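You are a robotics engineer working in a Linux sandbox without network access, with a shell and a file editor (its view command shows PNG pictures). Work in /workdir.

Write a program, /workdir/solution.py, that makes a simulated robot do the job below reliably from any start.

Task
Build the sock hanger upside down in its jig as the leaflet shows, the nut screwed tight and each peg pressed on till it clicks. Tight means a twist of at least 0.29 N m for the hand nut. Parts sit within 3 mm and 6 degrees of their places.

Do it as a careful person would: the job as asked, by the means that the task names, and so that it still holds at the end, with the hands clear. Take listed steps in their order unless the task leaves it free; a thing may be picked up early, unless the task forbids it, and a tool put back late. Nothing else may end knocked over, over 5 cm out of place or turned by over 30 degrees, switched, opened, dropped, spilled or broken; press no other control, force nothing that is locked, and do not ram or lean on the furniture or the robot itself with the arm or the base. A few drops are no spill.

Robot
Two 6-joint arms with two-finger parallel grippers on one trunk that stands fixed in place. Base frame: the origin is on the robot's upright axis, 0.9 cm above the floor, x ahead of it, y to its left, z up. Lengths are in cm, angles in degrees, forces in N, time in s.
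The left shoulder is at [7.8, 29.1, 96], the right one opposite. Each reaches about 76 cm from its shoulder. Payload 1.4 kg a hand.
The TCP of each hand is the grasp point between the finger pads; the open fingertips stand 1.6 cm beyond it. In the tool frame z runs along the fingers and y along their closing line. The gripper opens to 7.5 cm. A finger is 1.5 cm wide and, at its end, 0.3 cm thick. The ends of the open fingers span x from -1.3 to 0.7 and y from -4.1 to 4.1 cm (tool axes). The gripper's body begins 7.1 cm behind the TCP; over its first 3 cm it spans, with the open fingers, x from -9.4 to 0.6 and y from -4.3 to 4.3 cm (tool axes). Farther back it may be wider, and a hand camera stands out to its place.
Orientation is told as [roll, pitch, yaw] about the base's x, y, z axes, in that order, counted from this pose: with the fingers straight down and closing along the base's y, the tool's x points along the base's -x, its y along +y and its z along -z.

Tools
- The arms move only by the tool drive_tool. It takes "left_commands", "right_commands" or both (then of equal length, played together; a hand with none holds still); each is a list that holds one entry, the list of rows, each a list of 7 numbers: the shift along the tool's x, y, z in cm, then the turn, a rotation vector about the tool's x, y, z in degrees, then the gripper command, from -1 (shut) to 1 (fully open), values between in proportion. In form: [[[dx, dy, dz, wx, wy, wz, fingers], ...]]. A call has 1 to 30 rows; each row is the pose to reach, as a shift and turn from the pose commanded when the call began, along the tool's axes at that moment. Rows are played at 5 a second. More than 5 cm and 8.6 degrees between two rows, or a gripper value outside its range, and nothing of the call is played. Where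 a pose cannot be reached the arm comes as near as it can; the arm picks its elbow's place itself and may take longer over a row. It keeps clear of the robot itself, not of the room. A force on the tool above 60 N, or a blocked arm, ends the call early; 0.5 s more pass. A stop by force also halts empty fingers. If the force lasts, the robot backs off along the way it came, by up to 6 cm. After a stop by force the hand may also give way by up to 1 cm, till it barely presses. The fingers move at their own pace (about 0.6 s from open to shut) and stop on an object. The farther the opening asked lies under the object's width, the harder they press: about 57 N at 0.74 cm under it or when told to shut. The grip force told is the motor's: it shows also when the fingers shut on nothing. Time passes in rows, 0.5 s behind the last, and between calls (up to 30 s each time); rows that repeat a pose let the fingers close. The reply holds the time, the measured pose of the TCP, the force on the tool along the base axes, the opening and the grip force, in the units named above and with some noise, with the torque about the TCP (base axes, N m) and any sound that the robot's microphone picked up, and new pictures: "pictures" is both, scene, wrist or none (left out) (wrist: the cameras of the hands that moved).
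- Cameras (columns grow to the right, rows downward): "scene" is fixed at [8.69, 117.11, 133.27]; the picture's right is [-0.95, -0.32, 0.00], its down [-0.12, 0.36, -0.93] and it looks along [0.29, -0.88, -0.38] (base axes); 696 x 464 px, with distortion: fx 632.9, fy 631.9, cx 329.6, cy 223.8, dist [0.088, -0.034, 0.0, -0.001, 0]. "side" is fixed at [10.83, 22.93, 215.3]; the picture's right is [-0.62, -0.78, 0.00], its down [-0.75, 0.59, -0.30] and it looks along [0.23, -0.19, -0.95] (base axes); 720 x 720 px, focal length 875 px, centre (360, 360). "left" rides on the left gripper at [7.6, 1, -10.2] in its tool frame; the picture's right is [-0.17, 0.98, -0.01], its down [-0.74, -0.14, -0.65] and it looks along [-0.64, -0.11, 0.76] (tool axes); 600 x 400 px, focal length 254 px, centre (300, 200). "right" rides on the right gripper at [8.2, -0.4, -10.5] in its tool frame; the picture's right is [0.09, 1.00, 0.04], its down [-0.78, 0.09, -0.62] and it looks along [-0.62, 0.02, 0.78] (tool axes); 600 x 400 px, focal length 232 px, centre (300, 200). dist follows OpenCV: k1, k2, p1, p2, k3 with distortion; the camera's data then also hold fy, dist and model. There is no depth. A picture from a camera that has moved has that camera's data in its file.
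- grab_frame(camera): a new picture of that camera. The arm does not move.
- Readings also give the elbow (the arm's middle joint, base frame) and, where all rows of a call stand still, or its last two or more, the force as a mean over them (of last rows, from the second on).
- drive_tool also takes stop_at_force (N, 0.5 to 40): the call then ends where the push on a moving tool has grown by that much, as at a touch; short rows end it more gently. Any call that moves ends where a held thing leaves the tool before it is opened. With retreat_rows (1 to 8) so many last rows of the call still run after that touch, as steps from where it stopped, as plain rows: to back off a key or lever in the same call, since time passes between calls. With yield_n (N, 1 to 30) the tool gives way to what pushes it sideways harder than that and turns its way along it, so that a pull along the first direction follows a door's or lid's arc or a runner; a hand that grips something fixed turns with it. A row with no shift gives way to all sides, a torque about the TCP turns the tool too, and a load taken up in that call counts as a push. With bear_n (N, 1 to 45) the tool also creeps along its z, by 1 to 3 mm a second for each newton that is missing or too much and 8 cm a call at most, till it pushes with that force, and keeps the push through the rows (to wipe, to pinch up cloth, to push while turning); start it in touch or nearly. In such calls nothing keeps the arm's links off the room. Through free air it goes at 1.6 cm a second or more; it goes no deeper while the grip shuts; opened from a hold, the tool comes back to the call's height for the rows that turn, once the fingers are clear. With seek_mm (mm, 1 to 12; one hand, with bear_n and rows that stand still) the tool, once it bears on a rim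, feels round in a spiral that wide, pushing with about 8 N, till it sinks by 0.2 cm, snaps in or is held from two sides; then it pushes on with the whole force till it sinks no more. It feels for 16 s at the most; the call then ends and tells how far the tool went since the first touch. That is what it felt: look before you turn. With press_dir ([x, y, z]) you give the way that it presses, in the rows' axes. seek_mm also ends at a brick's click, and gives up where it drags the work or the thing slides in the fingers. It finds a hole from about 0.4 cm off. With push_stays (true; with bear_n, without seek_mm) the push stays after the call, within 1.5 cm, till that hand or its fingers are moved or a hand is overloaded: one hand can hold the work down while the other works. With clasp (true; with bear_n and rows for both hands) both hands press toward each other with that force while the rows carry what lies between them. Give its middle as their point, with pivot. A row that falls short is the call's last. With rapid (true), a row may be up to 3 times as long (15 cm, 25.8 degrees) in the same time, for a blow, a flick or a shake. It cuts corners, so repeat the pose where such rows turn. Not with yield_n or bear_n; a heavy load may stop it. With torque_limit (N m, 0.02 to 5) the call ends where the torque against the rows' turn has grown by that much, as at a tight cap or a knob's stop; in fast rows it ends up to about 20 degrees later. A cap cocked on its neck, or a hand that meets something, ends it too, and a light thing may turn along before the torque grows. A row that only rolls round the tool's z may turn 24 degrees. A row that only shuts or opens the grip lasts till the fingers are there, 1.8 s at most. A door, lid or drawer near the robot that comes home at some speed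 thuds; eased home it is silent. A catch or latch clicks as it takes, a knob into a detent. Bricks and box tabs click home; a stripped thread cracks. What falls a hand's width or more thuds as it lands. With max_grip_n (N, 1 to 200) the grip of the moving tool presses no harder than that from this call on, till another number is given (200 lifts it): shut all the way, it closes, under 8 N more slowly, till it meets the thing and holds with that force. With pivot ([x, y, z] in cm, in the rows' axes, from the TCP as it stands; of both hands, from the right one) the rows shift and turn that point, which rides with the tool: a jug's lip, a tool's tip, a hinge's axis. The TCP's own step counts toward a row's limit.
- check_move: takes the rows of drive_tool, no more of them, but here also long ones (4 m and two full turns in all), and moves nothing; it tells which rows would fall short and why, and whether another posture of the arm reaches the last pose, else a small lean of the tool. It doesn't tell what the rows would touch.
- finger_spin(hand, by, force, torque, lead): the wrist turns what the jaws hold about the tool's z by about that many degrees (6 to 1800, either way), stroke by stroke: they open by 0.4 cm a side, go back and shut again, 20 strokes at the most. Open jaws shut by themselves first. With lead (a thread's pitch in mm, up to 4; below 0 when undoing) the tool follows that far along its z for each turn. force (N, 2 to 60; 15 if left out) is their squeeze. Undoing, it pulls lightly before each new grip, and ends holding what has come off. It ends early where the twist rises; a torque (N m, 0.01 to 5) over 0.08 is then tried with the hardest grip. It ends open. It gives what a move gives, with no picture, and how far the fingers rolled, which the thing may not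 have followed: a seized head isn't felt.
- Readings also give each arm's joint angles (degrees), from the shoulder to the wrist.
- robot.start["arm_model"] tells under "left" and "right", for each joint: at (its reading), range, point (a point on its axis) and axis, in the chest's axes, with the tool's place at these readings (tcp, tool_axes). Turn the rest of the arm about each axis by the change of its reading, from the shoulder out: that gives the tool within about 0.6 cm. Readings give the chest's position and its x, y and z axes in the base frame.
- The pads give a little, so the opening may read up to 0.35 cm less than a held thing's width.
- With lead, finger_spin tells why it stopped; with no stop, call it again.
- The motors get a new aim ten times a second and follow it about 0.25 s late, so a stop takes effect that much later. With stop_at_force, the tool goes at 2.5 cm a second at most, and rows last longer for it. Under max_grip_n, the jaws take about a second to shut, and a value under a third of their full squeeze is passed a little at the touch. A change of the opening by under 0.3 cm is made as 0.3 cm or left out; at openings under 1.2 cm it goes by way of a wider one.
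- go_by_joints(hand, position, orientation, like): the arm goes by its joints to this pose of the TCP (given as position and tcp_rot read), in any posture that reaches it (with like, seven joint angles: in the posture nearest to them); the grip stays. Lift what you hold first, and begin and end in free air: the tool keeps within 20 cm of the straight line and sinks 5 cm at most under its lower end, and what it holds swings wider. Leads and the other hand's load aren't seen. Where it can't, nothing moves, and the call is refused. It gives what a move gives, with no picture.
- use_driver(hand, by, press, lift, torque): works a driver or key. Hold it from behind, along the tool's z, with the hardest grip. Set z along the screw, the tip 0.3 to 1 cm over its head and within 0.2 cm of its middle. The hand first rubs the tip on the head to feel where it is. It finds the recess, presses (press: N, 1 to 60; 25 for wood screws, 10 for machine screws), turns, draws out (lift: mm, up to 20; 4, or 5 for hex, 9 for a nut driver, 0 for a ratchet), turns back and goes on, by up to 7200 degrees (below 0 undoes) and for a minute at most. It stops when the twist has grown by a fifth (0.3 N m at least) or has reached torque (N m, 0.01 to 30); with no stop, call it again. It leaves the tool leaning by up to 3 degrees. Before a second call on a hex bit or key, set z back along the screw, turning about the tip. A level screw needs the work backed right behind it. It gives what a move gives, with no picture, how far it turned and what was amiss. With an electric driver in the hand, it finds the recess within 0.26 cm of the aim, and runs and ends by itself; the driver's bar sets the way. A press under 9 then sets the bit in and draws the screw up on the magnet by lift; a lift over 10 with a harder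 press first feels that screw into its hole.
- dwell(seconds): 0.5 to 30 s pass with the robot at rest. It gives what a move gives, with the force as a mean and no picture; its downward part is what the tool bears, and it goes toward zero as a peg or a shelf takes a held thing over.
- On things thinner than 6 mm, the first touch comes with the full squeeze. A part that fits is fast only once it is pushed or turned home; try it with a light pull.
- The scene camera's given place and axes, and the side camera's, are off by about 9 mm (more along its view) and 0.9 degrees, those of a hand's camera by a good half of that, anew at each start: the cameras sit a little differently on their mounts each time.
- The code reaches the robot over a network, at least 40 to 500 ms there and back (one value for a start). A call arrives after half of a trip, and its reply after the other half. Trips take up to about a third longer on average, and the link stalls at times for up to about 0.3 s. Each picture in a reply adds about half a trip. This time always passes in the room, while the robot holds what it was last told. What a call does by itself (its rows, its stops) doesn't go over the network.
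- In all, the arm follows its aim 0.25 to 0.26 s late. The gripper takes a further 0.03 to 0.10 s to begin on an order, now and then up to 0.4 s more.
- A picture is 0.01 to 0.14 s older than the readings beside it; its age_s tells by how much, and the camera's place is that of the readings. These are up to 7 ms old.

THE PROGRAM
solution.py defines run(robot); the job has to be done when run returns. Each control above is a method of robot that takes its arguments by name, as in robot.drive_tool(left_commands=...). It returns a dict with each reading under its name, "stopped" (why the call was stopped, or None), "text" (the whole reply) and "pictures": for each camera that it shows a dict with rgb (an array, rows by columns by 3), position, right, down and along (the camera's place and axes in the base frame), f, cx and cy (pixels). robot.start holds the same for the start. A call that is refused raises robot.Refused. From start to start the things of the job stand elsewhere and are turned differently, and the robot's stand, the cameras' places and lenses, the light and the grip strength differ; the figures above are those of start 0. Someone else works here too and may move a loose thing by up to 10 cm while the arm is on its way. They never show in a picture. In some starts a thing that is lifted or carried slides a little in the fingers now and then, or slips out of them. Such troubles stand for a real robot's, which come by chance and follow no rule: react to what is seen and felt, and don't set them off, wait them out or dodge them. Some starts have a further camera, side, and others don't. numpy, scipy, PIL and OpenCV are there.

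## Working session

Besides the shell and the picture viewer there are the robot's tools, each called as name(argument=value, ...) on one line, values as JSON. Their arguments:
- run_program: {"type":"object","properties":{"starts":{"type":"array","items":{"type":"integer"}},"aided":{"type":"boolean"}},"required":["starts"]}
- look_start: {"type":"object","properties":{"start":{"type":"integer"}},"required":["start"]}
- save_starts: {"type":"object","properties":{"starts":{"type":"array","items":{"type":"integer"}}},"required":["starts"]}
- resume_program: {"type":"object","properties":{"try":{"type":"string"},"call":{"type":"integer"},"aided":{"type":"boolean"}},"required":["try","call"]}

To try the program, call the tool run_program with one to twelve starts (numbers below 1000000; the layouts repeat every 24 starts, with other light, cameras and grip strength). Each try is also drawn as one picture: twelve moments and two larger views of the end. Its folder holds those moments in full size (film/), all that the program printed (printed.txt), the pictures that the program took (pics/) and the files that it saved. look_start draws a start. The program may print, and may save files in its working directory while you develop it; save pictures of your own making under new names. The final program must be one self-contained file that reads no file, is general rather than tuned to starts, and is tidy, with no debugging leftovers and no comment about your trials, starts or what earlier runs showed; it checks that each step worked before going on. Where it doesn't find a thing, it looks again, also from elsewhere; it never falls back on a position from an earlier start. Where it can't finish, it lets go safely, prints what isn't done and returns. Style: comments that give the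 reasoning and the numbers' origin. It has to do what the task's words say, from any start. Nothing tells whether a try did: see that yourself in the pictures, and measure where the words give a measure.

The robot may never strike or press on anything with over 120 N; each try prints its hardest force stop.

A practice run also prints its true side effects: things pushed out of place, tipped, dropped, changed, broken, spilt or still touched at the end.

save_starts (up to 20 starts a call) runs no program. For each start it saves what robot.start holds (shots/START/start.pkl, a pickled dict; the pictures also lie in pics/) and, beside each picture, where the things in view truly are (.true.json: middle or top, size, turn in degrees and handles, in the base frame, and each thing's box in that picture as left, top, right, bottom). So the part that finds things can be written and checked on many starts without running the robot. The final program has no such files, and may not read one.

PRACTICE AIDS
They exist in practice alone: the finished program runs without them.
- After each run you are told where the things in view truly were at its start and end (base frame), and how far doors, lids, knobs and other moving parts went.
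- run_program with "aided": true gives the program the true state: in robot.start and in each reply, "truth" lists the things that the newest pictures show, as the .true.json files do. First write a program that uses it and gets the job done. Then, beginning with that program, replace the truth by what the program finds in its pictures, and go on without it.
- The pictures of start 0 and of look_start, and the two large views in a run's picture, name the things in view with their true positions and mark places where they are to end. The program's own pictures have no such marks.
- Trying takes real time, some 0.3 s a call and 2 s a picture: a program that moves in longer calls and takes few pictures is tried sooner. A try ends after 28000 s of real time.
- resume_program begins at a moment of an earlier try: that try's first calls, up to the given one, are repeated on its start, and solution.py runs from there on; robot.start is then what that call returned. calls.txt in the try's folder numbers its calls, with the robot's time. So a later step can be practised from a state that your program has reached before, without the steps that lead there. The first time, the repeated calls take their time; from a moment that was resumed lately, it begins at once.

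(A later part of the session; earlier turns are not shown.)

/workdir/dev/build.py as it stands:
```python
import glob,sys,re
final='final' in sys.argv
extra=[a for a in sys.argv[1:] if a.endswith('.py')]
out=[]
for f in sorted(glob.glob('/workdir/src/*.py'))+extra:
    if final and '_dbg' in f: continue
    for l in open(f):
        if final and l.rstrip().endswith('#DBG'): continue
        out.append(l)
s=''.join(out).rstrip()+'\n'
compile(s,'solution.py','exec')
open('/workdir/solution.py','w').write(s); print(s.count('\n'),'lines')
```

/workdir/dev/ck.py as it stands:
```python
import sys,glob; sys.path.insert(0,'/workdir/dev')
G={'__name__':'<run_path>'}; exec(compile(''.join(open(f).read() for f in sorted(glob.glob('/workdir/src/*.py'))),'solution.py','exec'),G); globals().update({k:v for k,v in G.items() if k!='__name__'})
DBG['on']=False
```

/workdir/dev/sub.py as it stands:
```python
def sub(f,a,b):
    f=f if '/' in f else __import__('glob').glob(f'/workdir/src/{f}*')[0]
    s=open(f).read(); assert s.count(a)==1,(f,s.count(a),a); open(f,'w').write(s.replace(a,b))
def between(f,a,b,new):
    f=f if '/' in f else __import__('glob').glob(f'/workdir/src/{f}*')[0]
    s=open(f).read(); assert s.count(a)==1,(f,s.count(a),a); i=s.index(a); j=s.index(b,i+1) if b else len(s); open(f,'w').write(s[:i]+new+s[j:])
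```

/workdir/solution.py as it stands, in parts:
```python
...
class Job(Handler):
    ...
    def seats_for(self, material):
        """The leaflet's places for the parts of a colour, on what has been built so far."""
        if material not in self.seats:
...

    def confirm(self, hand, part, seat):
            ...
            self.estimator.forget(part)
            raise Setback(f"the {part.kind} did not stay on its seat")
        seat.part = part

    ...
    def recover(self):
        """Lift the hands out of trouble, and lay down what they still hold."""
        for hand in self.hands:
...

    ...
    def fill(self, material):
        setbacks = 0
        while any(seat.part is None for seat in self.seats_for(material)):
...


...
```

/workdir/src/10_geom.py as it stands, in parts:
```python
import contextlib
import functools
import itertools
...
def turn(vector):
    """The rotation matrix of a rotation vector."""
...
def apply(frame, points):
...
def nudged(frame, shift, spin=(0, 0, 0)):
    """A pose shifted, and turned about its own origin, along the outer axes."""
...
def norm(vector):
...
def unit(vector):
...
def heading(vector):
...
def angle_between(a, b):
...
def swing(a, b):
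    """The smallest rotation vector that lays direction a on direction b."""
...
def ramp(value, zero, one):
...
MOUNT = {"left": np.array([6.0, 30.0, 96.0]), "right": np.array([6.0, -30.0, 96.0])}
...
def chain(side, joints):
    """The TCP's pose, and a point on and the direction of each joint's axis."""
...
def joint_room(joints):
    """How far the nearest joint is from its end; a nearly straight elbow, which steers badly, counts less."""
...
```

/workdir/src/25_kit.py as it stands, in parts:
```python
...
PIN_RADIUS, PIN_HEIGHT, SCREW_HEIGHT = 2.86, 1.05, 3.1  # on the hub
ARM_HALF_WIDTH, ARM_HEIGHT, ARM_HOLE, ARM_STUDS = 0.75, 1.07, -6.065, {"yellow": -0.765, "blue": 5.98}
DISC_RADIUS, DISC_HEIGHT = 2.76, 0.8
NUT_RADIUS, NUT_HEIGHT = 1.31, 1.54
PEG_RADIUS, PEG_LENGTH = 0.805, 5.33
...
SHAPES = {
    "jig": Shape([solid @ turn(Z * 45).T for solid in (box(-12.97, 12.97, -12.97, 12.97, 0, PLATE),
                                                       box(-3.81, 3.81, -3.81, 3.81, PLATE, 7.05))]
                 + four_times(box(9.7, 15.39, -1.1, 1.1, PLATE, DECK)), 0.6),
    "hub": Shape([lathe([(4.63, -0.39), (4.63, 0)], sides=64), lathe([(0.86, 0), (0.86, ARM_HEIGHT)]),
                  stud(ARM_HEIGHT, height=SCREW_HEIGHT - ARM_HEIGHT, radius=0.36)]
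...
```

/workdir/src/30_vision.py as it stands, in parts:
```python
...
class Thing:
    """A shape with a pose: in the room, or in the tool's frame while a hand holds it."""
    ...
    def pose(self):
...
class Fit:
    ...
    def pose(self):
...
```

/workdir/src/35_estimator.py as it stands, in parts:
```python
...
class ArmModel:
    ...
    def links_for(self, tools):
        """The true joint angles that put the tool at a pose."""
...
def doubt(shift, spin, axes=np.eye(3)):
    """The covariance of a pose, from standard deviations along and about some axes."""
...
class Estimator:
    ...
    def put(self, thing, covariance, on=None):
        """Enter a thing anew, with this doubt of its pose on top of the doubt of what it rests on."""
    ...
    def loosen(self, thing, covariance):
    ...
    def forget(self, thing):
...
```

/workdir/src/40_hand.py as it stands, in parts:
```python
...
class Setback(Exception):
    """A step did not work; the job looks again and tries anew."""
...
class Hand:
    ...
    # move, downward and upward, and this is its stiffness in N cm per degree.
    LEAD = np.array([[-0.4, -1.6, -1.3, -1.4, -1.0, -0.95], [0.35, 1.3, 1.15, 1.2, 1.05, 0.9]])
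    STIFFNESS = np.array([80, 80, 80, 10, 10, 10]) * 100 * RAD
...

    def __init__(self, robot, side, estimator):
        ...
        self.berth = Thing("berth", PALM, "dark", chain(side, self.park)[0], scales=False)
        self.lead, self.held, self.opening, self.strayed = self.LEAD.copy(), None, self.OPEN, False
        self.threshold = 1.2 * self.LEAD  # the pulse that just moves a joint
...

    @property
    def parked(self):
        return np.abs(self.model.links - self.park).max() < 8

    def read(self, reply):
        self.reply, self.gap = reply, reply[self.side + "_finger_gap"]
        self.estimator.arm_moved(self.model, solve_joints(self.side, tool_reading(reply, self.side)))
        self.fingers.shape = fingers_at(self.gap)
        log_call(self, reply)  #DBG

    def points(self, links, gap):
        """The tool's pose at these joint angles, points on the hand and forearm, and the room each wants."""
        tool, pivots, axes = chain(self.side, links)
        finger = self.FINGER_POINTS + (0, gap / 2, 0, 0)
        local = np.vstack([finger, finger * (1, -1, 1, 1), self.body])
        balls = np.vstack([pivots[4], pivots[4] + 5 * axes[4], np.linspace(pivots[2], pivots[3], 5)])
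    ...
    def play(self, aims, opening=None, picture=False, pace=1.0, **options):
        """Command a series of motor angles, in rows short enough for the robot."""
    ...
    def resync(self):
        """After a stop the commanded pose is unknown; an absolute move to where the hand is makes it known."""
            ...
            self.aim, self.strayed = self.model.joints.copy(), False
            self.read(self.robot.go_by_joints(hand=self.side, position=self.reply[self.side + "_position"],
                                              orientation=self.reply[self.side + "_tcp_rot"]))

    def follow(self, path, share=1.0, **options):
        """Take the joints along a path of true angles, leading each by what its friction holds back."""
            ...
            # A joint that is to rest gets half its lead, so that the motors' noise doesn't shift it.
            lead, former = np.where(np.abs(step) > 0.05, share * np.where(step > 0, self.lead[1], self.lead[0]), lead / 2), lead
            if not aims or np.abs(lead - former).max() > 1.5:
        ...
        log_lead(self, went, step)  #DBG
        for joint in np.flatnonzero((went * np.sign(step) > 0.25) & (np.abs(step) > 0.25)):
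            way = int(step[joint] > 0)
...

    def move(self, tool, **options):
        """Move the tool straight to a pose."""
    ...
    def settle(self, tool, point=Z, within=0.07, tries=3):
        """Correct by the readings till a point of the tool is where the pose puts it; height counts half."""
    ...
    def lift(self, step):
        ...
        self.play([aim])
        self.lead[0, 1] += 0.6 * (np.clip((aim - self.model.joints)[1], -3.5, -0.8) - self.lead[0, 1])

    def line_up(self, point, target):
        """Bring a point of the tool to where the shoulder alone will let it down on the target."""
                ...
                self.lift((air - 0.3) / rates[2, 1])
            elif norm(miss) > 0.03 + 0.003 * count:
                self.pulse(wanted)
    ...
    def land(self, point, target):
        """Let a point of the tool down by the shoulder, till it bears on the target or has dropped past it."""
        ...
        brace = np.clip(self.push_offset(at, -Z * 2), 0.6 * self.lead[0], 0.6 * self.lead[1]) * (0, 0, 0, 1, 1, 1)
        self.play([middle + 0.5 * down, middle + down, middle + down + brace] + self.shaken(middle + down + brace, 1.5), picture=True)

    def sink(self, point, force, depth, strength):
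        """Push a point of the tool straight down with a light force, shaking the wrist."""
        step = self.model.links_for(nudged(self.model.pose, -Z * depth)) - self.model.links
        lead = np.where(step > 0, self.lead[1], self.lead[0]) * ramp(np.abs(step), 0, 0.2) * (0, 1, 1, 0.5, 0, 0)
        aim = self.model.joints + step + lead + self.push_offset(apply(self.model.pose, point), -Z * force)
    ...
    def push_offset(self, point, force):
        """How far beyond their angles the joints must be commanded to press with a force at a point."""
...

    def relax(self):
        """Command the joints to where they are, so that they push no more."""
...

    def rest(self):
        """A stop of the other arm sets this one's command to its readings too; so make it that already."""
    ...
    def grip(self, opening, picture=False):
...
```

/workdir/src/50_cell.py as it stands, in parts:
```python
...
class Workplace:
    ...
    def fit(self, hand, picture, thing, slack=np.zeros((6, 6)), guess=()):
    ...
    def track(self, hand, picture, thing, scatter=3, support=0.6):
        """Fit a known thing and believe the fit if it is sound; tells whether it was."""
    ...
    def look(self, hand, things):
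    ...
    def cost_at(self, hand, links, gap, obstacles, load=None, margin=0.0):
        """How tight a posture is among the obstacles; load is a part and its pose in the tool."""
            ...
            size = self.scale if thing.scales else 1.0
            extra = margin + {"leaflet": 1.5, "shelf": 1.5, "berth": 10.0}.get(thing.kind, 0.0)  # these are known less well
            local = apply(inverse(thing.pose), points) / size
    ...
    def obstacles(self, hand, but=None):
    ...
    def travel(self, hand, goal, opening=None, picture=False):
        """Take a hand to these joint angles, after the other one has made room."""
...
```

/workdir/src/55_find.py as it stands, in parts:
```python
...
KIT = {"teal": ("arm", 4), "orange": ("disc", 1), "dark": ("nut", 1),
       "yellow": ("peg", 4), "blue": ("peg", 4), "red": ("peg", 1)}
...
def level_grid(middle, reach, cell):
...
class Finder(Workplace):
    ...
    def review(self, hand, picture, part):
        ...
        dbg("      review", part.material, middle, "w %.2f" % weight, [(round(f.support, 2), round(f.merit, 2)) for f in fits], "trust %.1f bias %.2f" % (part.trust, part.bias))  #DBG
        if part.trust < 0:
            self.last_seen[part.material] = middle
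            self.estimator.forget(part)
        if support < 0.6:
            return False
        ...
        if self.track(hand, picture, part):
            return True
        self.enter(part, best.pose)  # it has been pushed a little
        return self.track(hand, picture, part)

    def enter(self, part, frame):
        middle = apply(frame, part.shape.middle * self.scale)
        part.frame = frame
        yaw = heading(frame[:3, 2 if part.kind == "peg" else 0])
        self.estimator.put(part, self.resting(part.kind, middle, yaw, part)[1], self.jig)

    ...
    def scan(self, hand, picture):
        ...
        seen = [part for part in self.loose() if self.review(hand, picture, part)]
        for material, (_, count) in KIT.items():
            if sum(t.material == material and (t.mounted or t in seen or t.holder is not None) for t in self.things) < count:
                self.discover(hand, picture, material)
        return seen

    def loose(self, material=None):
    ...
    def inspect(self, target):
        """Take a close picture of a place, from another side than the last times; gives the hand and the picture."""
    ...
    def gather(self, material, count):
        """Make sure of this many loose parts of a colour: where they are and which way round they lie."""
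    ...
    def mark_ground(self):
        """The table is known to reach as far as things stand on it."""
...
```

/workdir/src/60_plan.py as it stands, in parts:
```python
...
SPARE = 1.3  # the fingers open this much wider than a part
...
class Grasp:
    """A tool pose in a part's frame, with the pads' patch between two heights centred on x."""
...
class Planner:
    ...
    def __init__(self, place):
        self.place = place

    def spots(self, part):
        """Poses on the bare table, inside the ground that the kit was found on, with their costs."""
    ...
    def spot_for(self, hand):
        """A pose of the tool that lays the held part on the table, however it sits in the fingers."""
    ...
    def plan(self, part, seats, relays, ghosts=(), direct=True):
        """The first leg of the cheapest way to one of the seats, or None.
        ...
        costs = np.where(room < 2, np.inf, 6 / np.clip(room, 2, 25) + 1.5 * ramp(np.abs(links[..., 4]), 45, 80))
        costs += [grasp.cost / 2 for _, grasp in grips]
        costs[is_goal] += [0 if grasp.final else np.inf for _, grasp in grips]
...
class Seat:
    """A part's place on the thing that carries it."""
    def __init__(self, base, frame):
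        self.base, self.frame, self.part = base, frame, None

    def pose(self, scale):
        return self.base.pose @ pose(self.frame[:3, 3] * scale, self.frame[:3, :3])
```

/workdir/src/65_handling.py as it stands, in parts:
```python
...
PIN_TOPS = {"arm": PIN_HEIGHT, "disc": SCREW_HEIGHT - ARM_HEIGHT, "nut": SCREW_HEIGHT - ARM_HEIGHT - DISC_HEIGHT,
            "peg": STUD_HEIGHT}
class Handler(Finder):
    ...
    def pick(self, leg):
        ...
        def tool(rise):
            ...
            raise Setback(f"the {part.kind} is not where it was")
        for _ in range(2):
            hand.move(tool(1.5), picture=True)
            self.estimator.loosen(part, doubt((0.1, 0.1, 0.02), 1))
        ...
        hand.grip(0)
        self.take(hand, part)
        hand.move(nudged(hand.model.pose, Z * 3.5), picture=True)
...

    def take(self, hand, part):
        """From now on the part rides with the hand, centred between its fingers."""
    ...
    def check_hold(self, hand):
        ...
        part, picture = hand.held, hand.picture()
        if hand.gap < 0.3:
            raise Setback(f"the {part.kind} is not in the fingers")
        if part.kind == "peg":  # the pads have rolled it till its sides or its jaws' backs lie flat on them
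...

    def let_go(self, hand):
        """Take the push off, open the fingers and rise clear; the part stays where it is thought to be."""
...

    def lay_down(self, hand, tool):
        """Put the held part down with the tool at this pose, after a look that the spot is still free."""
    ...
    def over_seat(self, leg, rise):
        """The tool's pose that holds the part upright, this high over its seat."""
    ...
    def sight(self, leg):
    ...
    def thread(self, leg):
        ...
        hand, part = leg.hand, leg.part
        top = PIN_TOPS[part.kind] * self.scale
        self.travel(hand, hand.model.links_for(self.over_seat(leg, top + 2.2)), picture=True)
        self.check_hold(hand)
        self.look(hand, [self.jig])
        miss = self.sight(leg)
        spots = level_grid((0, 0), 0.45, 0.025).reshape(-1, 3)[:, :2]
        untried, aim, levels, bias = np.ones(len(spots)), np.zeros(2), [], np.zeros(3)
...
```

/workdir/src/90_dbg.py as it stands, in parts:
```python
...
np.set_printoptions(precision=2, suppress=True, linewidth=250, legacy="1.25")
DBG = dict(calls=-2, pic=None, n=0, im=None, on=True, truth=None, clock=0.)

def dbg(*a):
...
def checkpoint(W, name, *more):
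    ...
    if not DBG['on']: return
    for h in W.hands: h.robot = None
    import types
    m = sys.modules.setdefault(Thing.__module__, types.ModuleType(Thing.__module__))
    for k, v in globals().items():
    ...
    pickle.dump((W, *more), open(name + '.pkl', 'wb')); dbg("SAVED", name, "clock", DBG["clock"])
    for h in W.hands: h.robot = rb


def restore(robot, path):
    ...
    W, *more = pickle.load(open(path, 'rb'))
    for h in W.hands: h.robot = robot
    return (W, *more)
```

```bash
cd /workdir && cat > dev/leads.py <<'E'
exec(open('/workdir/dev/ck.py').read())
for f in sorted(sum((glob.glob(f'runs/{r}*/lead.txt') for r in sys.argv[1:]),[])):
    L=[l.split() for l in open(f)]
    for side in ('left','right'):
        A=np.array([[float(v) for v in l[1:]] for l in L if l[0]==side]).reshape(-1,4,6)
        if len(A)<25: continue
        q,lag,went,step=A.transpose(1,0,2)
        reach=np.array([norm((chain(side,x)[1][4]-MOUNT[side])[:2]) for x in q])
        out=[]
        for j in (1,2):
          for sg in (-1,1):
            m=(went[:,j]*sg>0.25)&(step[:,j]*sg>0.25)
            if m.sum()<8: out.append('   -   '); continue
            p=np.polyfit((reach[m]-40)/10,lag[m,j],1); out.append('J%d%+d: %5.2f %+.2f/10cm sd %.2f->%.2f'%(j+1,sg,p[1],p[0],lag[m,j].std(),(lag[m,j]-np.polyval(p,(reach[m]-40)/10)).std()))
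        print(f[5:15],side[0],len(A),' | '.join(out))
E
python dev/leads.py 016 017; n=$(grep -n "land \[0.36 0.1  1.62" runs/017_start5/dbg.txt | cut -d: -f1); sed -n "$((n-22)),${n}p" runs/017_start5/dbg.txt | grep -v "^      v" | cut -c1-170
```

```text
016_start3 l 62 J2-1: -1.93 -0.41/10cm sd 0.45->0.16 | J2+1:  1.45 +0.29/10cm sd 0.30->0.20 | J3-1: -1.32 -0.17/10cm sd 0.37->0.35 | J3+1:  0.77 -0.10/10cm sd 0.24->0.22
016_start5 l 150 J2-1: -1.74 +0.14/10cm sd 0.47->0.43 | J2+1:  1.50 +0.72/10cm sd 1.01->0.59 | J3-1: -2.20 -0.43/10cm sd 0.78->0.58 | J3+1:  0.23 -0.02/10cm sd 0.65->0.65
016_start5 r 34 J2-1: -1.77 -0.55/10cm sd 0.69->0.33 | J2+1:  1.15 +0.35/10cm sd 0.55->0.40 | J3-1: -1.15 +0.12/10cm sd 0.64->0.64 | J3+1:  1.14 +0.19/10cm sd 0.40->0.36
017_start3 l 39 J2-1: -1.95 -0.45/10cm sd 0.73->0.29 | J2+1:  1.41 +0.16/10cm sd 0.25->0.16 | J3-1: -1.28 -0.15/10cm sd 0.33->0.28 | J3+1:  1.01 +0.07/10cm sd 0.30->0.28
017_start3 r 109 J2-1: -1.59 -0.24/10cm sd 0.32->0.24 | J2+1:  1.40 +0.18/10cm sd 0.23->0.19 | J3-1: -1.04 -0.02/10cm sd 0.24->0.23 | J3+1:  0.73 -0.05/10cm sd 0.26->0.25
017_start5 l 133 J2-1: -2.03 -0.45/10cm sd 0.58->0.33 | J2+1:  1.29 +0.21/10cm sd 0.32->0.26 | J3-1: -0.88 +0.09/10cm sd 0.47->0.46 | J3+1:  0.84 +0.08/10cm sd 0.37->0.36
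017_start5 r 79 J2-1: -1.74 -0.41/10cm sd 0.50->0.30 | J2+1:  1.20 +0.39/10cm sd 0.48->0.32 | J3-1: -1.24 +0.08/10cm sd 0.39->0.38 | J3+1:  0.82 +0.06/10cm sd 0.27->0.26
   . t191.1 l lift<line_up<thread [ 35.29 -11.91  85.09] lag [ 0.  -2.9 -0.2 -0.  -0.1  0.1] F [-0.9, 0.0, -4.4] gap 1.51  
     line [ 0.07 -0.16] air 0.15
   . t192.2 l pulse<line_up<thread [ 35.24 -11.87  85.07] lag [ 0.1 -0.9 -0.3  0.1 -0.   0. ] F [-6.3, 6.0, -3.9] gap 1.51  
     pulse want [ 0.    0.    0.    0.    0.14 -0.99] got [-0.03 -0.01  0.08 -0.1   0.12 -0.94]
     line [-0.01 -0.08] air 0.13
   . t193.2 l pulse<line_up<thread [ 35.37 -11.97  85.23] lag [ 0.  -1.1  0.4 -0.3  0.  -0.2] F [-2.7, 1.4, -2.5] gap 1.51  
     pulse want [ 0.    0.    0.    0.    0.2  -0.37] got [ 0.01  0.19 -0.63  0.22  0.13 -0.12]
     line [ 0.09 -0.14] air 0.30
   . t194.3 l pulse<line_up<thread [ 35.4  -11.93  85.3 ] lag [ 0.  -0.9 -0.1  0.  -0.2  0.3] F [-6.5, 5.4, -2.6] gap 1.51  
     pulse want [ 0.    0.    0.    0.    0.09 -1.  ] got [-0.01 -0.04 -0.16 -0.04  0.24 -1.22]
     line [ 0.06 -0.04] air 0.39
   . t195.4 l pulse<line_up<thread [ 35.39 -11.94  85.3 ] lag [ 0.  -0.9 -0.3  0.1 -0.1 -0.2] F [-0.9, 0.8, -2.0] gap 1.51  
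     pulse want [-0.02  0.    0.    0.    0.   -0.45] got [-0.03 -0.05  0.07 -0.11  0.01 -0.15]
     line [ 0.05 -0.04] air 0.39
   . t196.4 l pulse<line_up<thread [ 35.37 -11.96  85.36] lag [ 0.1 -1.   0.  -0.2 -0.1  0.1] F [-6.4, 4.9, -2.3] gap 1.51  
     pulse want [-0.01  0.    0.    0.    0.   -0.42] got [-0.06  0.09 -0.24  0.13  0.   -0.47]
     line [-0.01 -0.04] air 0.44
   . t198.9 l land<thread<mount [ 35.41 -11.93  85.23] lag [ 0.   1.4 -0.4  0.3 -0.   0.1] F [0.6, -0.4, 2.0] gap 1.51  
  land [0.36 0.1  1.62] want [0.19 0.18 1.31] TRUE-est [-0.63 -0.2  -0.13] tilt 1/1 yaw -132.0/-132 foot [83.2, 85.5]
```

```bash
cd /workdir && cp -r src /tmp/src_017 && python - <<'E'
exec(open('/workdir/dev/sub.py').read())
# ---- hand
sub('40','''    LEAD = np.array([[-0.4, -1.6, -1.3, -1.4, -1.0, -0.95], [0.35, 1.3, 1.15, 1.2, 1.05, 0.9]])''',
'''    LEAD = np.array([[-0.4, -1.8, -1.2, -1.4, -1.0, -0.95], [0.35, 1.35, 0.95, 1.2, 1.05, 0.9]])''')
sub('40','''        self.lead, self.held, self.opening, self.strayed = self.LEAD.copy(), None, self.OPEN, False''',
'''        self.friction, self.held, self.opening, self.strayed = self.LEAD.copy(), None, self.OPEN, False''')
sub('40','''    def read(self, reply):''','''    @property
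    def lead(self):
        return self.lead_at(self.model.joints)

    def lead_at(self, joints):
        """The shoulder's friction grows with its load, that is, with how far out the wrist stands."""
        reach = max(norm((chain(self.side, joints)[1][4] - MOUNT[self.side])[:2]), 22)
        return self.friction + np.outer((-0.042, 0.027), np.eye(6)[1]) * (reach - 40)

    def learn(self, moved, share):
        """Correct the leads by how far the joints trail that have just moved up (1) or down (-1)."""
        self.friction += share * (self.aim - self.model.joints - self.lead) * (moved == [[-1], [1]])
        self.friction = np.clip(self.friction, self.LEAD - 0.6, self.LEAD + 0.6)

    def read(self, reply):''')
sub('40','''            lead, former = np.where(np.abs(step) > 0.05, share * np.where(step > 0, self.lead[1], self.lead[0]), lead / 2), lead''',
'''            lead, former = np.where(np.abs(step) > 0.05, share * np.where(step < 0, *self.lead_at(joints)), lead / 2), lead''')
between('40','''        for joint in np.flatnonzero((went * np.sign(step) > 0.25)''','''    def move(self''','''        self.learn(np.sign(step) * (np.minimum(went * np.sign(step), np.abs(step)) > 0.25), 0.15)

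''')
sub('40','''        self.lead[0, 1] += 0.6 * (np.clip((aim - self.model.joints)[1], -3.5, -0.8) - self.lead[0, 1])''',
'''        self.learn(-np.eye(6)[1], 0.5)''')
between('40','''        self.play([middle + 0.5 * down, middle + down, middle + down + brace] +''','''    def sink(''','''        self.play([middle + 0.5 * down, middle + down, middle + down + brace])
        for _ in range(3):  # where friction has held the shoulder back, go on for as long as the point sinks
            height = apply(self.model.pose, point)[2]
            if height > target[2] + 0.12:
                self.play([self.aim + 0.45 * np.eye(6)[1]])
            if apply(self.model.pose, point)[2] > height - 0.05 and height < target[2] + 0.35:
                break

''')
sub('40','''        lead = np.where(step > 0, self.lead[1], self.lead[0]) * ramp''','''        lead = np.where(step < 0, *self.lead) * ramp''')
sub('40','''            self.read(self.robot.go_by_joints(hand=self.side, position=self.reply[self.side + "_position"],
                                              orientation=self.reply[self.side + "_tcp_rot"]))''',
'''            with contextlib.suppress(self.robot.Refused):
                self.read(self.robot.go_by_joints(hand=self.side, position=self.reply[self.side + "_position"],
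                                                  orientation=self.reply[self.side + "_tcp_rot"]))''')
sub('40','''    def relax(self):''','''    def twist(self, point):
        """The torque on the hand about an upright axis, in N m, with the joints' friction."""
        lever = (self.model.pose[:3, 3] - point) / 100
        return self.reply[self.side + "_moment"][2] + np.cross(lever, self.reply[self.side + "_force"])[2]

    def relax(self):''')
sub('50','''{"leaflet": 1.5, "shelf": 1.5, "berth": 10.0}''','''{"leaflet": 1.5, "shelf": 2.3, "berth": 10.0}''')

# ---- handling
between('65','''        for _ in range(2):
            hand.move(tool(1.5), picture=True)''','''        self.take(hand, part)''','''        for _ in range(4):
            hand.move(tool(1.5), picture=True)
            self.estimator.loosen(part, doubt((0.1, 0.1, 0.02), 1))
            self.look(hand, [part])
            if norm((hand.model.pose - tool(0))[:2, 3]) < 0.35:
                break
        else:
            raise Setback(f"the hand does not get over the {part.kind}")
        hand.move(tool(0))
        hand.settle(tool(0), within=0.12)
        dbg("  at grasp err", hand.model.pose[:3, 3] - tool(0)[:3, 3], truth_of(part, self.scale))  #DBG
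        if norm((hand.model.pose - tool(0))[:3, 3]) > 0.5:
            raise Setback(f"the fingers do not get around the {part.kind}")
        hand.grip(0)
        if not -0.75 < hand.gap - grasp.width * self.scale < 0.3 or hand.gap < 0.2:
            hand.grip(grasp.width * self.scale + SPARE)
            raise Setback(f"the fingers have missed the {part.kind}")
''')
sub('65','''        if hand.gap < 0.3:
            raise Setback(f"the {part.kind} is not in the fingers")''','''        if hand.gap < 0.2:
            raise Setback(f"the {part.kind} is not in the fingers")''')
between('65','''        spots = level_grid((0, 0), 0.45, 0.025)''',None,'''        spots = level_grid((0, 0), 0.6, 0.025).reshape(-1, 3)[:, :2]
        untried, aim, slide, levels, bias = np.ones(len(spots)), np.zeros(2), np.zeros(2), [], np.zeros(3)
        for _ in range(5):
            for _ in range(3):
                hand.move(nudged(self.over_seat(leg, top + 0.6), bias), picture=True)
                miss = self.sight(leg)
                dbg("  hover", miss, truth_of(part, self.scale))  #DBG
                if norm((miss - bias)[:2]) < 0.4 and miss[2] < top + 1.2:
                    break
            for _ in range(6):
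                hole = apply(part.frame, self.hole(part))
                target = apply(leg.seat.pose(self.scale), self.hole(part)) + bias + (*(aim - slide), top)
                hand.line_up(hole, target, catch / 2)
                hand.land(hole, target)
                hand.sink(hole, 2, 0.4, 2)
                miss = self.sight(leg)
                dbg("  land", miss, "want", bias + (*aim, top), truth_of(part, self.scale))  #DBG
                if 0.06 < top + bias[2] - miss[2] < 0.3 and norm(miss[:2]) < 0.5:  # it may have dipped: see whether it goes on
                    hand.sink(hole, 3, 0.4, 2.5)
                    miss = self.sight(leg)
                    dbg("  sink", miss, truth_of(part, self.scale))  #DBG
                if miss[2] < top + bias[2] - 0.22 and norm(miss[:2]) < 0.5:
                    return
                if norm(miss[:2]) > 0.7 or abs(miss[2] - top) > 0.4 or angle_between(part.pose[:3, 2], Z) > 3.5:
                    break
                ray = unit(target - hand.model.camera[:3, 3])
                spread = 0.2**2 * np.outer(ray, ray) + np.diag([0.05, 0.05, 0.08])**2  # a picture tells little of range
                gain = spread[2] / spread[2, 2]
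                levels.append(miss[2] - top)
                landed = (miss - gain * levels[-1])[:2]
                slide = np.clip(slide + 0.4 * (landed - aim), -0.2, 0.2)
                bias, spread = gain * np.median(levels), (spread - np.outer(gain, spread[2]))[:2, :2]
                untried *= 1 - 0.8 * ramp(norm(spots - landed), 1.4 * catch, 0.6 * catch)
                chance = untried * np.exp(-np.sqrt((spots @ np.linalg.inv(spread) * spots).sum(1)))
                aim = spots[ndimage.gaussian_filter(chance.reshape(49, 49), 26 * catch).argmax()]
            hand.move(nudged(hand.model.pose, Z * (top + 1 - self.miss(part, leg.seat)[2])))
        raise Setback(f"the {part.kind} did not find its pin")

''')
sub('65','''        top = PIN_TOPS[part.kind] * self.scale
''','''        top = PIN_TOPS[part.kind] * self.scale
        catch = 0.15 if part.kind == "peg" else 0.065  # from how far off the hole finds the pin; a peg's is a funnel
''')
sub('40','''    def line_up(self, point, target):''','''    def line_up(self, point, target, within):''')
sub('40','''norm(miss) > 0.03 + 0.003 * count:''','''norm(miss) > within + 0.003 * count:''')
E
grep -n "lead" src/40_hand.py | grep -v '#' | cut -c1-150
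```

```text
66:    def lead(self):
67:        return self.lead_at(self.model.joints)
69:    def lead_at(self, joints):
75:        """Correct the leads by how far the joints trail that have just moved up (1) or down (-1)."""
76:        self.friction += share * (self.aim - self.model.joints - self.lead) * (moved == [[-1], [1]])
129:        """Take the joints along a path of true angles, leading each by what its friction holds back."""
131:        lead, aims = self.aim - before, []
136:            lead, former = np.where(np.abs(step) > 0.05, share * np.where(step < 0, *self.lead_at(joints)), lead / 2), lead
137:            if not aims or np.abs(lead - former).max() > 1.5:
138:                aims.append(last + 0.8 * lead)
139:            aims.append(joints + lead)
169:        self.play([before + share * self.threshold[way] + wanted / self.PULSE_GAIN, before + wanted + self.lead.mean(0)])
178:        aim = before + self.lead.mean(0)
179:        aim[1] = before[1] + self.lead[0, 1] - step
215:        middle = self.model.joints + self.lead.mean(0)
216:        down = np.eye(6)[1] * (self.lead[1, 1] + ((target - at)[2] - 0.7) / jacobian(self.side, self.model.links, at)[2, 1])
218:        brace = np.clip(self.push_offset(at, -Z * 2), 0.6 * self.lead[0], 0.6 * self.lead[1]) * (0, 0, 0, 1, 1, 1)
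230:        lead = np.where(step < 0, *self.lead) * ramp(np.abs(step), 0, 0.2) * (0, 1, 1, 0.5, 0, 0)
231:        aim = self.model.joints + step + lead + self.push_offset(apply(self.model.pose, point), -Z * force)
246:        self.play([self.model.joints + self.lead.mean(0)])
```

```bash
cd /workdir && cat > src/68_fasten.py <<'E'

# ---------------------------------------------------------------------------
# Fastening: the nut's thread and the pegs' snaps
# ---------------------------------------------------------------------------

class Fastener(Handler):
    # The nut runs down at under 0.05 N m. Once it is down, the twist grows by 0.02 N m a degree and the
    # thread bears over 1.4 N m, so TIGHT is well above the 0.29 N m that are asked and well below harm.
    SNUG, TIGHT = 0.2, 0.5

    def grips_on(self, seat, low, high, width):
        """The ways to grip a round part on its seat: a hand, a grasp, and its longest clockwise run of yaws."""
        grips, middle = [], seat.pose(self.scale)[:3, 3]
        for hand, tilt in itertools.product(self.hands, (0, 12, 24, 34, 42)):
            grasp, runs = Grasp(0, low, high, 0, tilt, width, 0), [[]]
            for yaw in range(180, -180, -7):
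                links = hand.model.links_for(pose(middle, turn(Z * yaw)) @ grasp.tool)
                if joint_room(links) > 5 and self.cost_at(hand, links, width + SPARE, self.obstacles(hand, seat.part)) < 3:
                    runs[-1].append(yaw)
                else:
                    runs.append([])
            if any(runs):
                grips.append((hand, grasp, max(runs, key=len)))
        if not grips:
            raise Setback(f"no hand reaches the {seat.part.kind}")
        return grips

    def watch(self, hand, seat):
        """See how far down a part on its seat has come; tells whether it showed."""
        self.estimator.loosen(seat.part, doubt((0.02, 0.02, 0.15), 0.2))
        return self.look(hand, [self.jig, self.hub, seat.base, seat.part])[-1]

    def close_on(self, hand, part, grasp, yaw):
        tool = pose(part.position, turn(Z * yaw)) @ grasp.tool
        hand.settle(tool, within=0.16, tries=4)
        self.shut(hand, part, grasp, tool)

    def tighten(self, seat):
        """Screw the nut down stroke by stroke. The tool has to lean to reach it, so it swings about the screw."""
        nut, snug = seat.part, False
        hand, grasp, yaws = max(self.grips_on(seat, 0.4, 1.3, 2 * NUT_RADIUS), key=lambda grip: len(grip[2]) - 8 * grip[1].cost)
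        opening = grasp.width * self.scale + 1.5 * SPARE
        dbg("TIGHTEN", hand.side, grasp.label, yaws[0], yaws[-1])  #DBG

        def path(angles, rise):
            return [hand.model.links_for(pose(nut.position + Z * rise, turn(Z * yaw)) @ grasp.tool) for yaw in angles]

        self.travel(hand, path(yaws, 3.5)[0], opening, picture=True)
        for _ in range(3600 // (7 * len(yaws))):  # the thread is under six turns long
            seen = self.watch(hand, seat)
            dbg("  stroke", seen, snug, self.miss(nut, seat), truth_of(nut, self.scale))  #DBG
            self.close_on(hand, nut, grasp, yaws[0])
            # A stop takes effect late, so the last stroke is a slow one.
            angles = np.arange(yaws[0], yaws[:8][-1], -1.8) if snug else yaws
            stopped = hand.turn_till(path(angles, -0.1), self.TIGHT if snug else self.SNUG)
            hand.relax()
            hand.grip(opening)
            if stopped and snug:
                hand.move(nudged(hand.model.pose, Z * 3.5), picture=True)
                self.watch(hand, seat)
                dbg("  TIGHT", self.miss(nut, seat), truth_of(nut, self.scale))  #DBG
                return self.miss(nut, seat)[2] < 0.4
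            snug, reached = stopped, heading(np.cross(hand.model.pose[:3, 1], Z))
            hand.follow(path([yaw for yaw in yaws[:0:-1] if yaw > reached] + yaws[:1], 0.2), picture=True)
        return False

    def click(self, hand, peg):
        """Press a peg that stands on its stud, harder each time, till it snaps home; tells whether it did."""
        joints, start = hand.model.joints, hand.model.pose
        offset = hand.push_offset(peg.position, -Z)
        # Push fits take up to 38 N, but the robot counts a joint that trails by 30 degrees as blocked.
        most = min(45, 29 / np.abs(offset).max())
        with contextlib.suppress(Setback):
            for force in np.linspace(9, most, round(most / 3) - 2):
                hand.play([joints + force * offset])
                dbg("  press %.0f" % force, hand.reply[hand.side + "_force"], (hand.model.pose - start)[:3, 3], "snap" in hand.reply["text"])  #DBG
                if "snap" in hand.reply["text"] or norm((hand.model.pose - start)[:3, 3]) > 2.5:
                    break
        return "snap" in hand.reply["text"]

    def press_home(self, seat):
        """A level tool presses with only 20 N; for more, grip the peg anew from above."""
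        peg = seat.part
        hand, grasp, yaws = min(self.grips_on(seat, 2.6, 4.2, 2 * PEG_RADIUS), key=lambda grip: grip[1].cost + 1 / len(grip[2]))
        yaw, opening = yaws[len(yaws) // 2], grasp.width * self.scale + SPARE
        self.travel(hand, hand.model.links_for(pose(peg.position + Z * 4, turn(Z * yaw)) @ grasp.tool), opening, picture=True)
        self.watch(hand, seat)
        self.close_on(hand, peg, grasp, yaw)
        snapped = self.click(hand, peg)
        hand.relax()
        hand.grip(opening)
        hand.move(nudged(hand.model.pose, Z * 4), picture=True)
        return self.watch(hand, seat) and self.miss(peg, seat)[2] < 0.2 or snapped

E
cat > src/70_job.py <<'E'

# ---------------------------------------------------------------------------
# The job, in the leaflet's order: the arms on the hub's pins, the disc, the
# nut, yellow pegs on the inner studs, blue ones on the outer, red on the nut
# ---------------------------------------------------------------------------

class Job(Fastener):
    def __init__(self, robot):
        super().__init__(robot)
        self.planner, self.seats, self.troubles = Planner(self), {}, (Setback, robot.Refused)

    def seats_for(self, material, built):
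        """The leaflet's places for the parts of a colour, on what has been built so far."""
        if material == "teal":
            places = [(self.hub, pose(axes=turn(Z * 90 * k)) @ pose(X * (PIN_RADIUS - ARM_HOLE))) for k in range(4)]
        elif material == "orange":
            places = [(self.hub, pose(Z * ARM_HEIGHT))]
        elif material == "dark":
            places = [(built["orange"][0].part, pose(Z * DISC_HEIGHT))]
        elif material == "red":
            places = [(built["dark"][0].part, pose(Z * NUT_HEIGHT))]
        else:
            places = [(arm.part, pose((ARM_STUDS[material], 0, ARM_HEIGHT))) for arm in built["teal"]]
        return [Seat(*place) for place in places]

    def confirm(self, hand, seat):
        """Check that a part shows on its seat, from other sides too if need be. If not, it is loose again, or lost."""
        part, picture = seat.part, hand.picture()
        for attempt in range(4):
            if attempt:
                hand, picture = self.inspect(apply(part.pose, part.shape.middle * self.scale))
            for thing in (self.jig, seat.base):
                self.track(hand, picture, thing)
            there, free = (self.fit(hand, picture, part, doubt(slack, 8 * slack)) for slack in (0, 0.4))
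            shift = norm(apply(free.pose - there.pose, self.hole(part)))
            askew = free.support > 0.7 and free.merit > there.merit + 0.12 and shift > 0.4
            dbg("  CONFIRM", "%.2f/%.2f %.2f/%.2f shift %.2f" % (there.support, free.support, there.merit, free.merit, shift), truth_of(part, self.scale))  #DBG
            if askew and attempt:
                break
            if not askew and self.track(hand, picture, part) or part.kind == "peg" and seat.fast:
                return
        seat.part, seat.fast, part.mounted = None, False, False
        if askew:
            part.frame = free.pose
            self.estimator.put(part, doubt(0.2, 3), seat.base)
        else:
            self.lose(part)
        raise Setback(f"the {part.kind} did not stay on its seat")

    def mount(self, leg):
        hand, part, seat = leg.hand, leg.part, leg.seat
        self.thread(leg)
        if part.kind == "peg":
            seat.fast = self.click(hand, part)
            if not seat.fast:
                hand.relax()
                if norm(self.sight(leg)[:2]) > 0.5:
                    raise Setback("the peg has slipped off its stud")
        elif part.kind != "nut":
            self.lower(leg)
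            seat.fast = True
        self.let_go(hand, seat)
        self.confirm(hand, seat)

    def carry(self, leg):
        self.planner.mistrust[leg.hand, leg.grasp] += 2  # it stays only if the leg fails
        self.pick(leg)
        if leg.seat:
            self.mount(leg)
            self.planner.mistrust.clear()
        else:
            self.lay_down(leg.hand, leg.end)
            self.planner.mistrust[leg.hand, leg.grasp] -= 2

    def clear_jig(self):
        """Lay aside a part that the finished hanger would keep the fingers from; tells whether none is left."""
        built, ghosts = {}, []
        for material, (kind, _) in KIT.items():
            seats = built[material] = self.seats_for(material, built)
            for seat in seats:
                seat.part = Thing(kind, SHAPES[kind], material, seat.pose(self.scale))
                seat.part.mounted = True
                ghosts.append(seat.part)
            for part in self.loose(material):
                if kind != "arm" and norm(part.position - self.jig.position) < 22:
                    later = self.planner.plan(part, seats, True, ghosts)
                    now = (not later or later.cost > 8) and self.planner.plan(part, seats, True, direct=False)
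                    dbg("CLEAR?", material, part.position, later and round(later.cost, 1), now and round(now.cost, 1))  #DBG
                    if now and (not later or later.cost > now.cost + 1):
                        self.carry(now)
                        return False
        return True

    def next_leg(self, material, seats):
        self.gather(material, len(seats))
        # Far seats first: the hand has to reach over the near ones.
        for seat in sorted(seats, key=lambda seat: -norm(seat.pose(self.scale)[:2, 3])):
            for relays, limit in ((False, 9), (True, math.inf)):
                legs = [self.planner.plan(part, [seat], relays) for part in self.loose(material)]
                legs = [leg for leg in legs if leg and leg.cost < limit]
                if legs:
                    return min(legs, key=lambda leg: leg.cost)
        raise Setback(f"no {material} {KIT[material][0]} is in sight and in reach")

    def fill(self, material):
        """Take the next step with the parts of a colour; tells whether they are all fast on their seats."""
        seats = self.seats.setdefault(material, self.seats_for(material, self.seats))
        for seat in seats:
            if seat.part and not seat.fast:
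                if seat.tried:
                    self.confirm(self.inspect(seat.part.position)[0], seat)
                seat.tried = True
                seat.fast = self.tighten(seat) if seat.part.kind == "nut" else self.press_home(seat)
                break
        else:
            if not all(seat.part for seat in seats):
                self.carry(self.next_leg(material, [seat for seat in seats if seat.part is None]))
        checkpoint(self, material + str(sum(bool(seat.part) + bool(seat.fast) for seat in seats) / 2))  #DBG
        return all(seat.fast for seat in seats)

    def recover(self):
        """Lift the hands out of trouble, and lay down what they still hold."""
        for hand in self.hands:
            if not hand.parked:
                hand.relax()
                if not hand.held and hand.opening < hand.gap + 0.1:
                    hand.grip(hand.gap + SPARE)
                hand.move(nudged(hand.model.pose, Z * np.clip(self.table + 20 - hand.model.pose[2, 3], 0, 3.5)))
            if hand.held and hand.gap < 0.2:
                self.lose(hand.held)
                hand.held = None
            elif hand.held:
                self.lay_down(hand, self.planner.spot_for(hand))

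    def persist(self, step, *arguments):
        """Repeat a step till it tells that it is done; after a setback, get clear first."""
        setback = None
        for _ in range(40):
            try:
                if setback:
                    self.recover()
                setback = None
                if step(*arguments):
                    return
            except self.troubles as trouble:
                setback = trouble
                dbg("SETBACK", setback); DBG["setbacks"] += 1; assert DBG["setbacks"] < DBG["most"]  #DBG
        raise setback or Setback("it makes no headway")

    def build(self):
        self.persist(self.survey)
        self.persist(self.clear_jig)
        for material in KIT:
            self.persist(self.fill, material)

    def withdraw(self):
        """Put down what is still held, and park both hands clear of the work."""
        self.recover()
        for hand in self.hands:
            if not hand.parked:
                self.travel(hand, hand.park)
        return True

    def undone(self):
        counts = {material: count - sum(seat.fast for seat in self.seats.get(material, ())) for material, (_, count) in KIT.items()}
        return ", ".join(f"{count} {material} {KIT[material][0]}(s)" for material, count in counts.items() if count)


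def run(robot):
    job = Job(robot)
    try:
        job.build()
        print("The sock hanger is built: the nut is tight and every peg is home.")
    except job.troubles as trouble:
        print(f"Stopped, as {trouble}. Not fixed in place: {job.undone()}.")
    with contextlib.suppress(*job.troubles):
        job.persist(job.withdraw)
    flush_pic()  #DBG
E
python - <<'E'
exec(open('/workdir/dev/sub.py').read())
sub('10','import contextlib\n','import collections\nimport contextlib\n')
between('40','''    def twist(self, point):''','''    def rest(self):''','''    def turn_till(self, path, torque):
        """Follow a path till it takes this torque; tells whether it did."""
        try:
            self.follow(path, torque_limit=torque)
        except Setback:
            if "torque" not in (self.reply["stopped"] or ""):
                raise
        return self.strayed

    def relax(self):
        """Command the joints to where they are, so that they push no more."""
        self.resync()
        with contextlib.suppress(Setback):
            self.play([self.model.joints + self.lead.mean(0)])
        self.resync()

''')
between('65','''        dbg("  at grasp err"''','''        self.take(hand, part)''','''        self.shut(hand, part, grasp, tool(0))
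''')
sub('65','''    def take(self, hand, part):''','''    def shut(self, hand, part, grasp, tool):
        """Shut the fingers on a part, if they have got to their pose, and check that it is between them."""
        dbg("    at grasp err", hand.model.pose[:3, 3] - tool[:3, 3], truth_of(part, self.scale))  #DBG
        if norm((hand.model.pose - tool)[:3, 3]) > 0.55:
            raise Setback(f"the fingers do not get around the {part.kind}")
        hand.grip(0)
        if not max(0.2, grasp.width * self.scale - 0.75) < hand.gap < grasp.width * self.scale + 0.3:
            dbg("  gap", hand.gap)  #DBG
            hand.grip(max(hand.gap, grasp.width * self.scale) + SPARE)
            raise Setback(f"the fingers have missed the {part.kind}")

    def take(self, hand, part):''')
between('65','''    def let_go(self, hand):''','''    def lay_down(''','''    def let_go(self, hand, seat=None):
        """Take the push off, open the fingers and rise clear; the part stays where it is, or settles on its seat."""
        part = hand.held
        hand.relax()
        part.frame, part.holder, hand.held = part.pose, None, None
        self.estimator.put(part, doubt(0.2, 3))
        if seat:
            goal = seat.pose(self.scale)
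            axes = goal[:3, :3] if part.kind == "arm" else turn(swing(part.pose[:3, 2], Z)) @ part.pose[:3, :3]
            # A nut that is not yet screwed on, or a peg that has not clicked, stands about 6 mm high.
            part.frame, part.mounted, seat.part = pose(goal[:3, 3] + Z * 0.6 * (not seat.fast), axes), True, part
            slack = doubt((0.05, 0.05, 0.05 if seat.fast else 0.3), (0.5, 0.5, 5 if part.kind == "peg" else 1))
            self.estimator.put(part, slack, seat.base)
        hand.grip(hand.gap + SPARE)
        hand.move(nudged(hand.model.pose, Z * 3.5), picture=True)

''')
sub('65','''        raise Setback(f"the {part.kind} did not find its pin")
''','''        raise Setback(f"the {part.kind} did not find its pin")

    def lower(self, leg):
        """Slide an arm or the disc down its pin. An arm may come to rest on the hub's ribs; it drops in when let go."""
        height = self.miss(leg.part, leg.seat)[2]
        for _ in range(4):
            if height < 0.3:
                return
            leg.hand.sink(Z, 2, height, 2.5)
            height, before = self.sight(leg)[2], height
            dbg("  lower", self.miss(leg.part, leg.seat), truth_of(leg.part, self.scale))  #DBG
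            if before - 0.1 < height < 0.9:
                return
        if height > 0.9:
            raise Setback(f"the {leg.part.kind} does not go down")
''')
sub('55','''        if part.trust < 0:
            self.last_seen[part.material] = middle
            self.estimator.forget(part)
''','''        if part.trust < 0:
            self.lose(part)
''')
sub('55','''    def enter(self, part, frame):''','''    def lose(self, part):
        self.last_seen[part.material] = apply(part.pose, part.shape.middle * self.scale)
        self.estimator.forget(part)

    def enter(self, part, frame):''')
sub('55','''        for material, (_, count) in KIT.items():
            self.gather(material, count)
        self.mark_ground()
''','''        return True

    def take_stock(self):
        for material, (_, count) in KIT.items():
            self.gather(material, count)
        self.mark_ground()
        dbg('STOCK', round(self.scale, 3), [(p.material, round(p.trust, 1), round(p.bias, 2)) for p in self.loose()]); checkpoint(self, 'stock')  #DBG
        return True
''')
sub('70','''        self.persist(self.survey)
        self.persist(self.clear_jig)
''','''        for step in (self.survey, self.take_stock, self.clear_jig):
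            self.persist(step)
''')
sub('60','''        self.place = place
''','''        self.place = place
        self.mistrust = collections.Counter()  # added costs of the hands' grasps that have failed lately
''')
sub('60','''        costs += [grasp.cost / 2 for _, grasp in grips]''','''        costs += [(grasp.cost + self.mistrust[hand, grasp]) / 2 for hand, grasp in grips]''')
sub('60','''        self.base, self.frame, self.part = base, frame, None
''','''        self.base, self.frame, self.part = base, frame, None
        self.fast = self.tried = False  # whether the part is home for good, and whether that has been tried
''')
sub('90','''truth=None, clock=0.)''','''truth=None, clock=0., setbacks=0, most=10)''')
sub('90','''    for h in W.hands: h.robot = None
''','''    for h in W.hands: h.robot = None
    tr, W.troubles = W.troubles, None
''')
sub('90','''    for h in W.hands: h.robot = rb
''','''    for h in W.hands: h.robot = rb
    W.troubles = tr
''')
sub('90','''    for h in W.hands: h.robot = robot
''','''    for h in W.hands: h.robot = robot; h.__dict__.setdefault('friction', h.LEAD.copy())
    W.troubles = (Setback, robot.Refused) if robot else (Setback,); W.planner.mistrust = collections.Counter()
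    for m, seats in W.seats.items():
        for s in seats: s.__dict__.setdefault('fast', bool(s.part) and m in ('teal', 'orange')); s.__dict__.setdefault('tried', False)
''')
E
cat > dev/resume.py <<'E'


def run(robot):
    import glob, re
    for f in sorted(glob.glob('/workdir/runs/*/dbg.txt'))[::-1]:
        names = [m.group(1) for m in re.finditer(r'SAVED (\S+) clock (\S+)', open(f).read()) if abs(float(m.group(2)) - robot.start['clock']) < 0.051]
        if names:
            job, *_ = restore(robot, f.replace('dbg.txt', names[-1] + '.pkl'))
            if norm(np.subtract(job.hands[0].reply['left_position'], robot.start['left_position'])) < 1.5 and norm(np.subtract(job.hands[1].reply['right_position'], robot.start['right_position'])) < 1.5: break
    else:
        raise SystemExit('no checkpoint')
    dbg('RESUME', f, names)
    try:
        if not job.seats: job.persist(job.clear_jig)
        for m in KIT:
            job.persist(job.fill, m)
            if m == globals().get('UNTIL'): return
        job.persist(job.withdraw)
    finally:
        flush_pic()
E
cat > dev/callof.sh <<'E'
#!/bin/bash
# callof.sh RUN START : checkpoints with their call numbers
d=$(ls -d /workdir/runs/*$1_start$2); grep "^SAVED" $d/dbg.txt | awk '{c[$2]=$4} END{for(k in c) print c[k], k}' | sort -n | while read t n; do echo -n "$n=$(awk -v t=$t '$2==t{print $1}' $d/calls.txt | tail -1) "; done; echo
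E
chmod +x dev/callof.sh; dev/callof.sh 017 3; dev/callof.sh 017 5; python dev/build.py dev/resume.py
```

```text
survey=25 teal1=198 teal2=228 teal3=242 teal4=264 orange1=285 nut=302 dark1=305 
survey=23 teal1=51 teal2=75 teal3=209 teal4=229 orange1=254 nut=315 dark1=318 
2323 lines
```

resume_program(try="017_start3", call=305, aided=true)

```text
start 3: the program crashed; ended at 1883 s after 709 calls; force stops 0; side effects: hanger yellow is still touched; picture: runs/021_start3/film.png
truly, at the start (base frame, cm): hanger arm middle [31.9, 18.1, 75.6], turned -89.0 degrees; hanger arm middle [41.1, 18.1, 75.6], turned 93.0 degrees; hanger arm middle [27.2, 2.9, 75.6], turned -84.0 degrees; hanger arm middle [38.6, 3.4, 75.6], turned 167.0 degrees; clamp disc middle [61.9, 6.8, 75.0], turned 38.0 degrees; swivel peg middle [38.4, -27.2, 75.3], turned -108.0 degrees; swivel peg middle [58.3, -43.1, 75.3], turned 177.0 degrees; swivel peg middle [51.4, -36.0, 75.7], turned -6.0 degrees; swivel peg middle [64.4, -17.1, 75.3], turned 169.0 degrees; swivel peg middle [63.9, -12.8, 75.3], turned 7.0 degrees; swivel peg middle [52.9, -52.1, 75.3], turned -111.0 degrees; swivel peg middle [29.8, -27.2, 75.3], turned 75.0 degrees; swivel peg middle [36.1, -32.9, 76.2], turned -38.0 degrees; hand nut middle [66.4, -32.5, 75.9], turned 64.0 degrees; swivel peg middle [32.5, -37.6, 75.3], turned 175.0 degrees; hanger hub middle [45.4, -12.1, 80.4], turned -87.0 degrees
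truly, at the end (base frame, cm): hanger arm middle [41.7, -20.2, 83.9], turned -115.0 degrees; hanger arm middle [49.4, -4.7, 83.9], turned 62.0 degrees; hanger arm middle [53.2, -16.1, 83.9], turned -25.0 degrees; hanger arm middle [37.7, -8.6, 83.9], turned 154.0 degrees; clamp disc middle [45.5, -12.4, 84.4], turned -20.0 degrees; swivel peg middle [52.5, -15.8, 86.6], turned -24.0 degrees; swivel peg middle [58.3, -43.1, 75.3], turned 177.0 degrees; swivel peg middle [51.1, -6.2, 87.8], turned 103.0 degrees; swivel peg middle [64.4, -17.1, 75.3], turned 169.0 degrees; swivel peg middle [63.9, -12.8, 75.3], turned 7.0 degrees; swivel peg middle [52.9, -52.1, 75.3], turned -111.0 degrees; swivel peg middle [29.8, -27.2, 75.3], turned 75.0 degrees; swivel peg middle [36.1, -32.9, 76.2], turned -38.0 degrees; hand nut middle [45.4, -12.4, 86.1], turned 68.0 degrees; swivel peg middle [32.5, -37.6, 75.3], turned 175.0 degrees; hanger hub middle [45.4, -12.4, 81.2], turned -72.0 degrees
Traceback (most recent call last):
  File "solution.py", line 2168, in persist
    if step(*arguments):
       ~~~~^^^^^^^^^^^^
  File "solution.py", line 2142, in fill
    self.carry(self.next_leg(material, [seat for seat in seats if seat.part is None]))
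    ~~~~~~~~~~^^^^^^^^^^^^^^^^^^^^^^^^^^^^^^^^^^^^^^^^^^^^^^^^^^^^^^^^^^^^^^^^^^^^^^^^
  File "solution.py", line 2094, in carry
    self.mount(leg)
    ~~~~~~~~~~^^^^^
  File "solution.py", line 2077, in mount
    self.thread(leg)
    ~~~~~~~~~~~^^^^^
  File "solution.py", line 1885, in thread
    miss = self.sight(leg)
  File "solution.py", line 1861, in sight
    self.check_hold(hand)
    ~~~~~~~~~~~~~~~^^^^^^
  File "solution.py", line 1806, in check_hold
    raise Setback(f"the {part.kind} sits oddly in the fingers")
<run_path>.Setback: the peg sits oddly in the fingers

During handling of the above exception, another exception occurred:

Traceback (most recent call last):
  File "solution.py", line 2319, in run
    job.persist(job.fill, m)
    ~~~~~~~~~~~^^^^^^^^^^^^^
  File "solution.py", line 2172, in persist
    dbg("SETBACK", setback); DBG["setbacks"] += 1; assert DBG["setbacks"] < DBG["most"]  #DBG
                                                          ^^^^^^^^^^^^^^^^^^^^^^^^^^^^^
AssertionError
```

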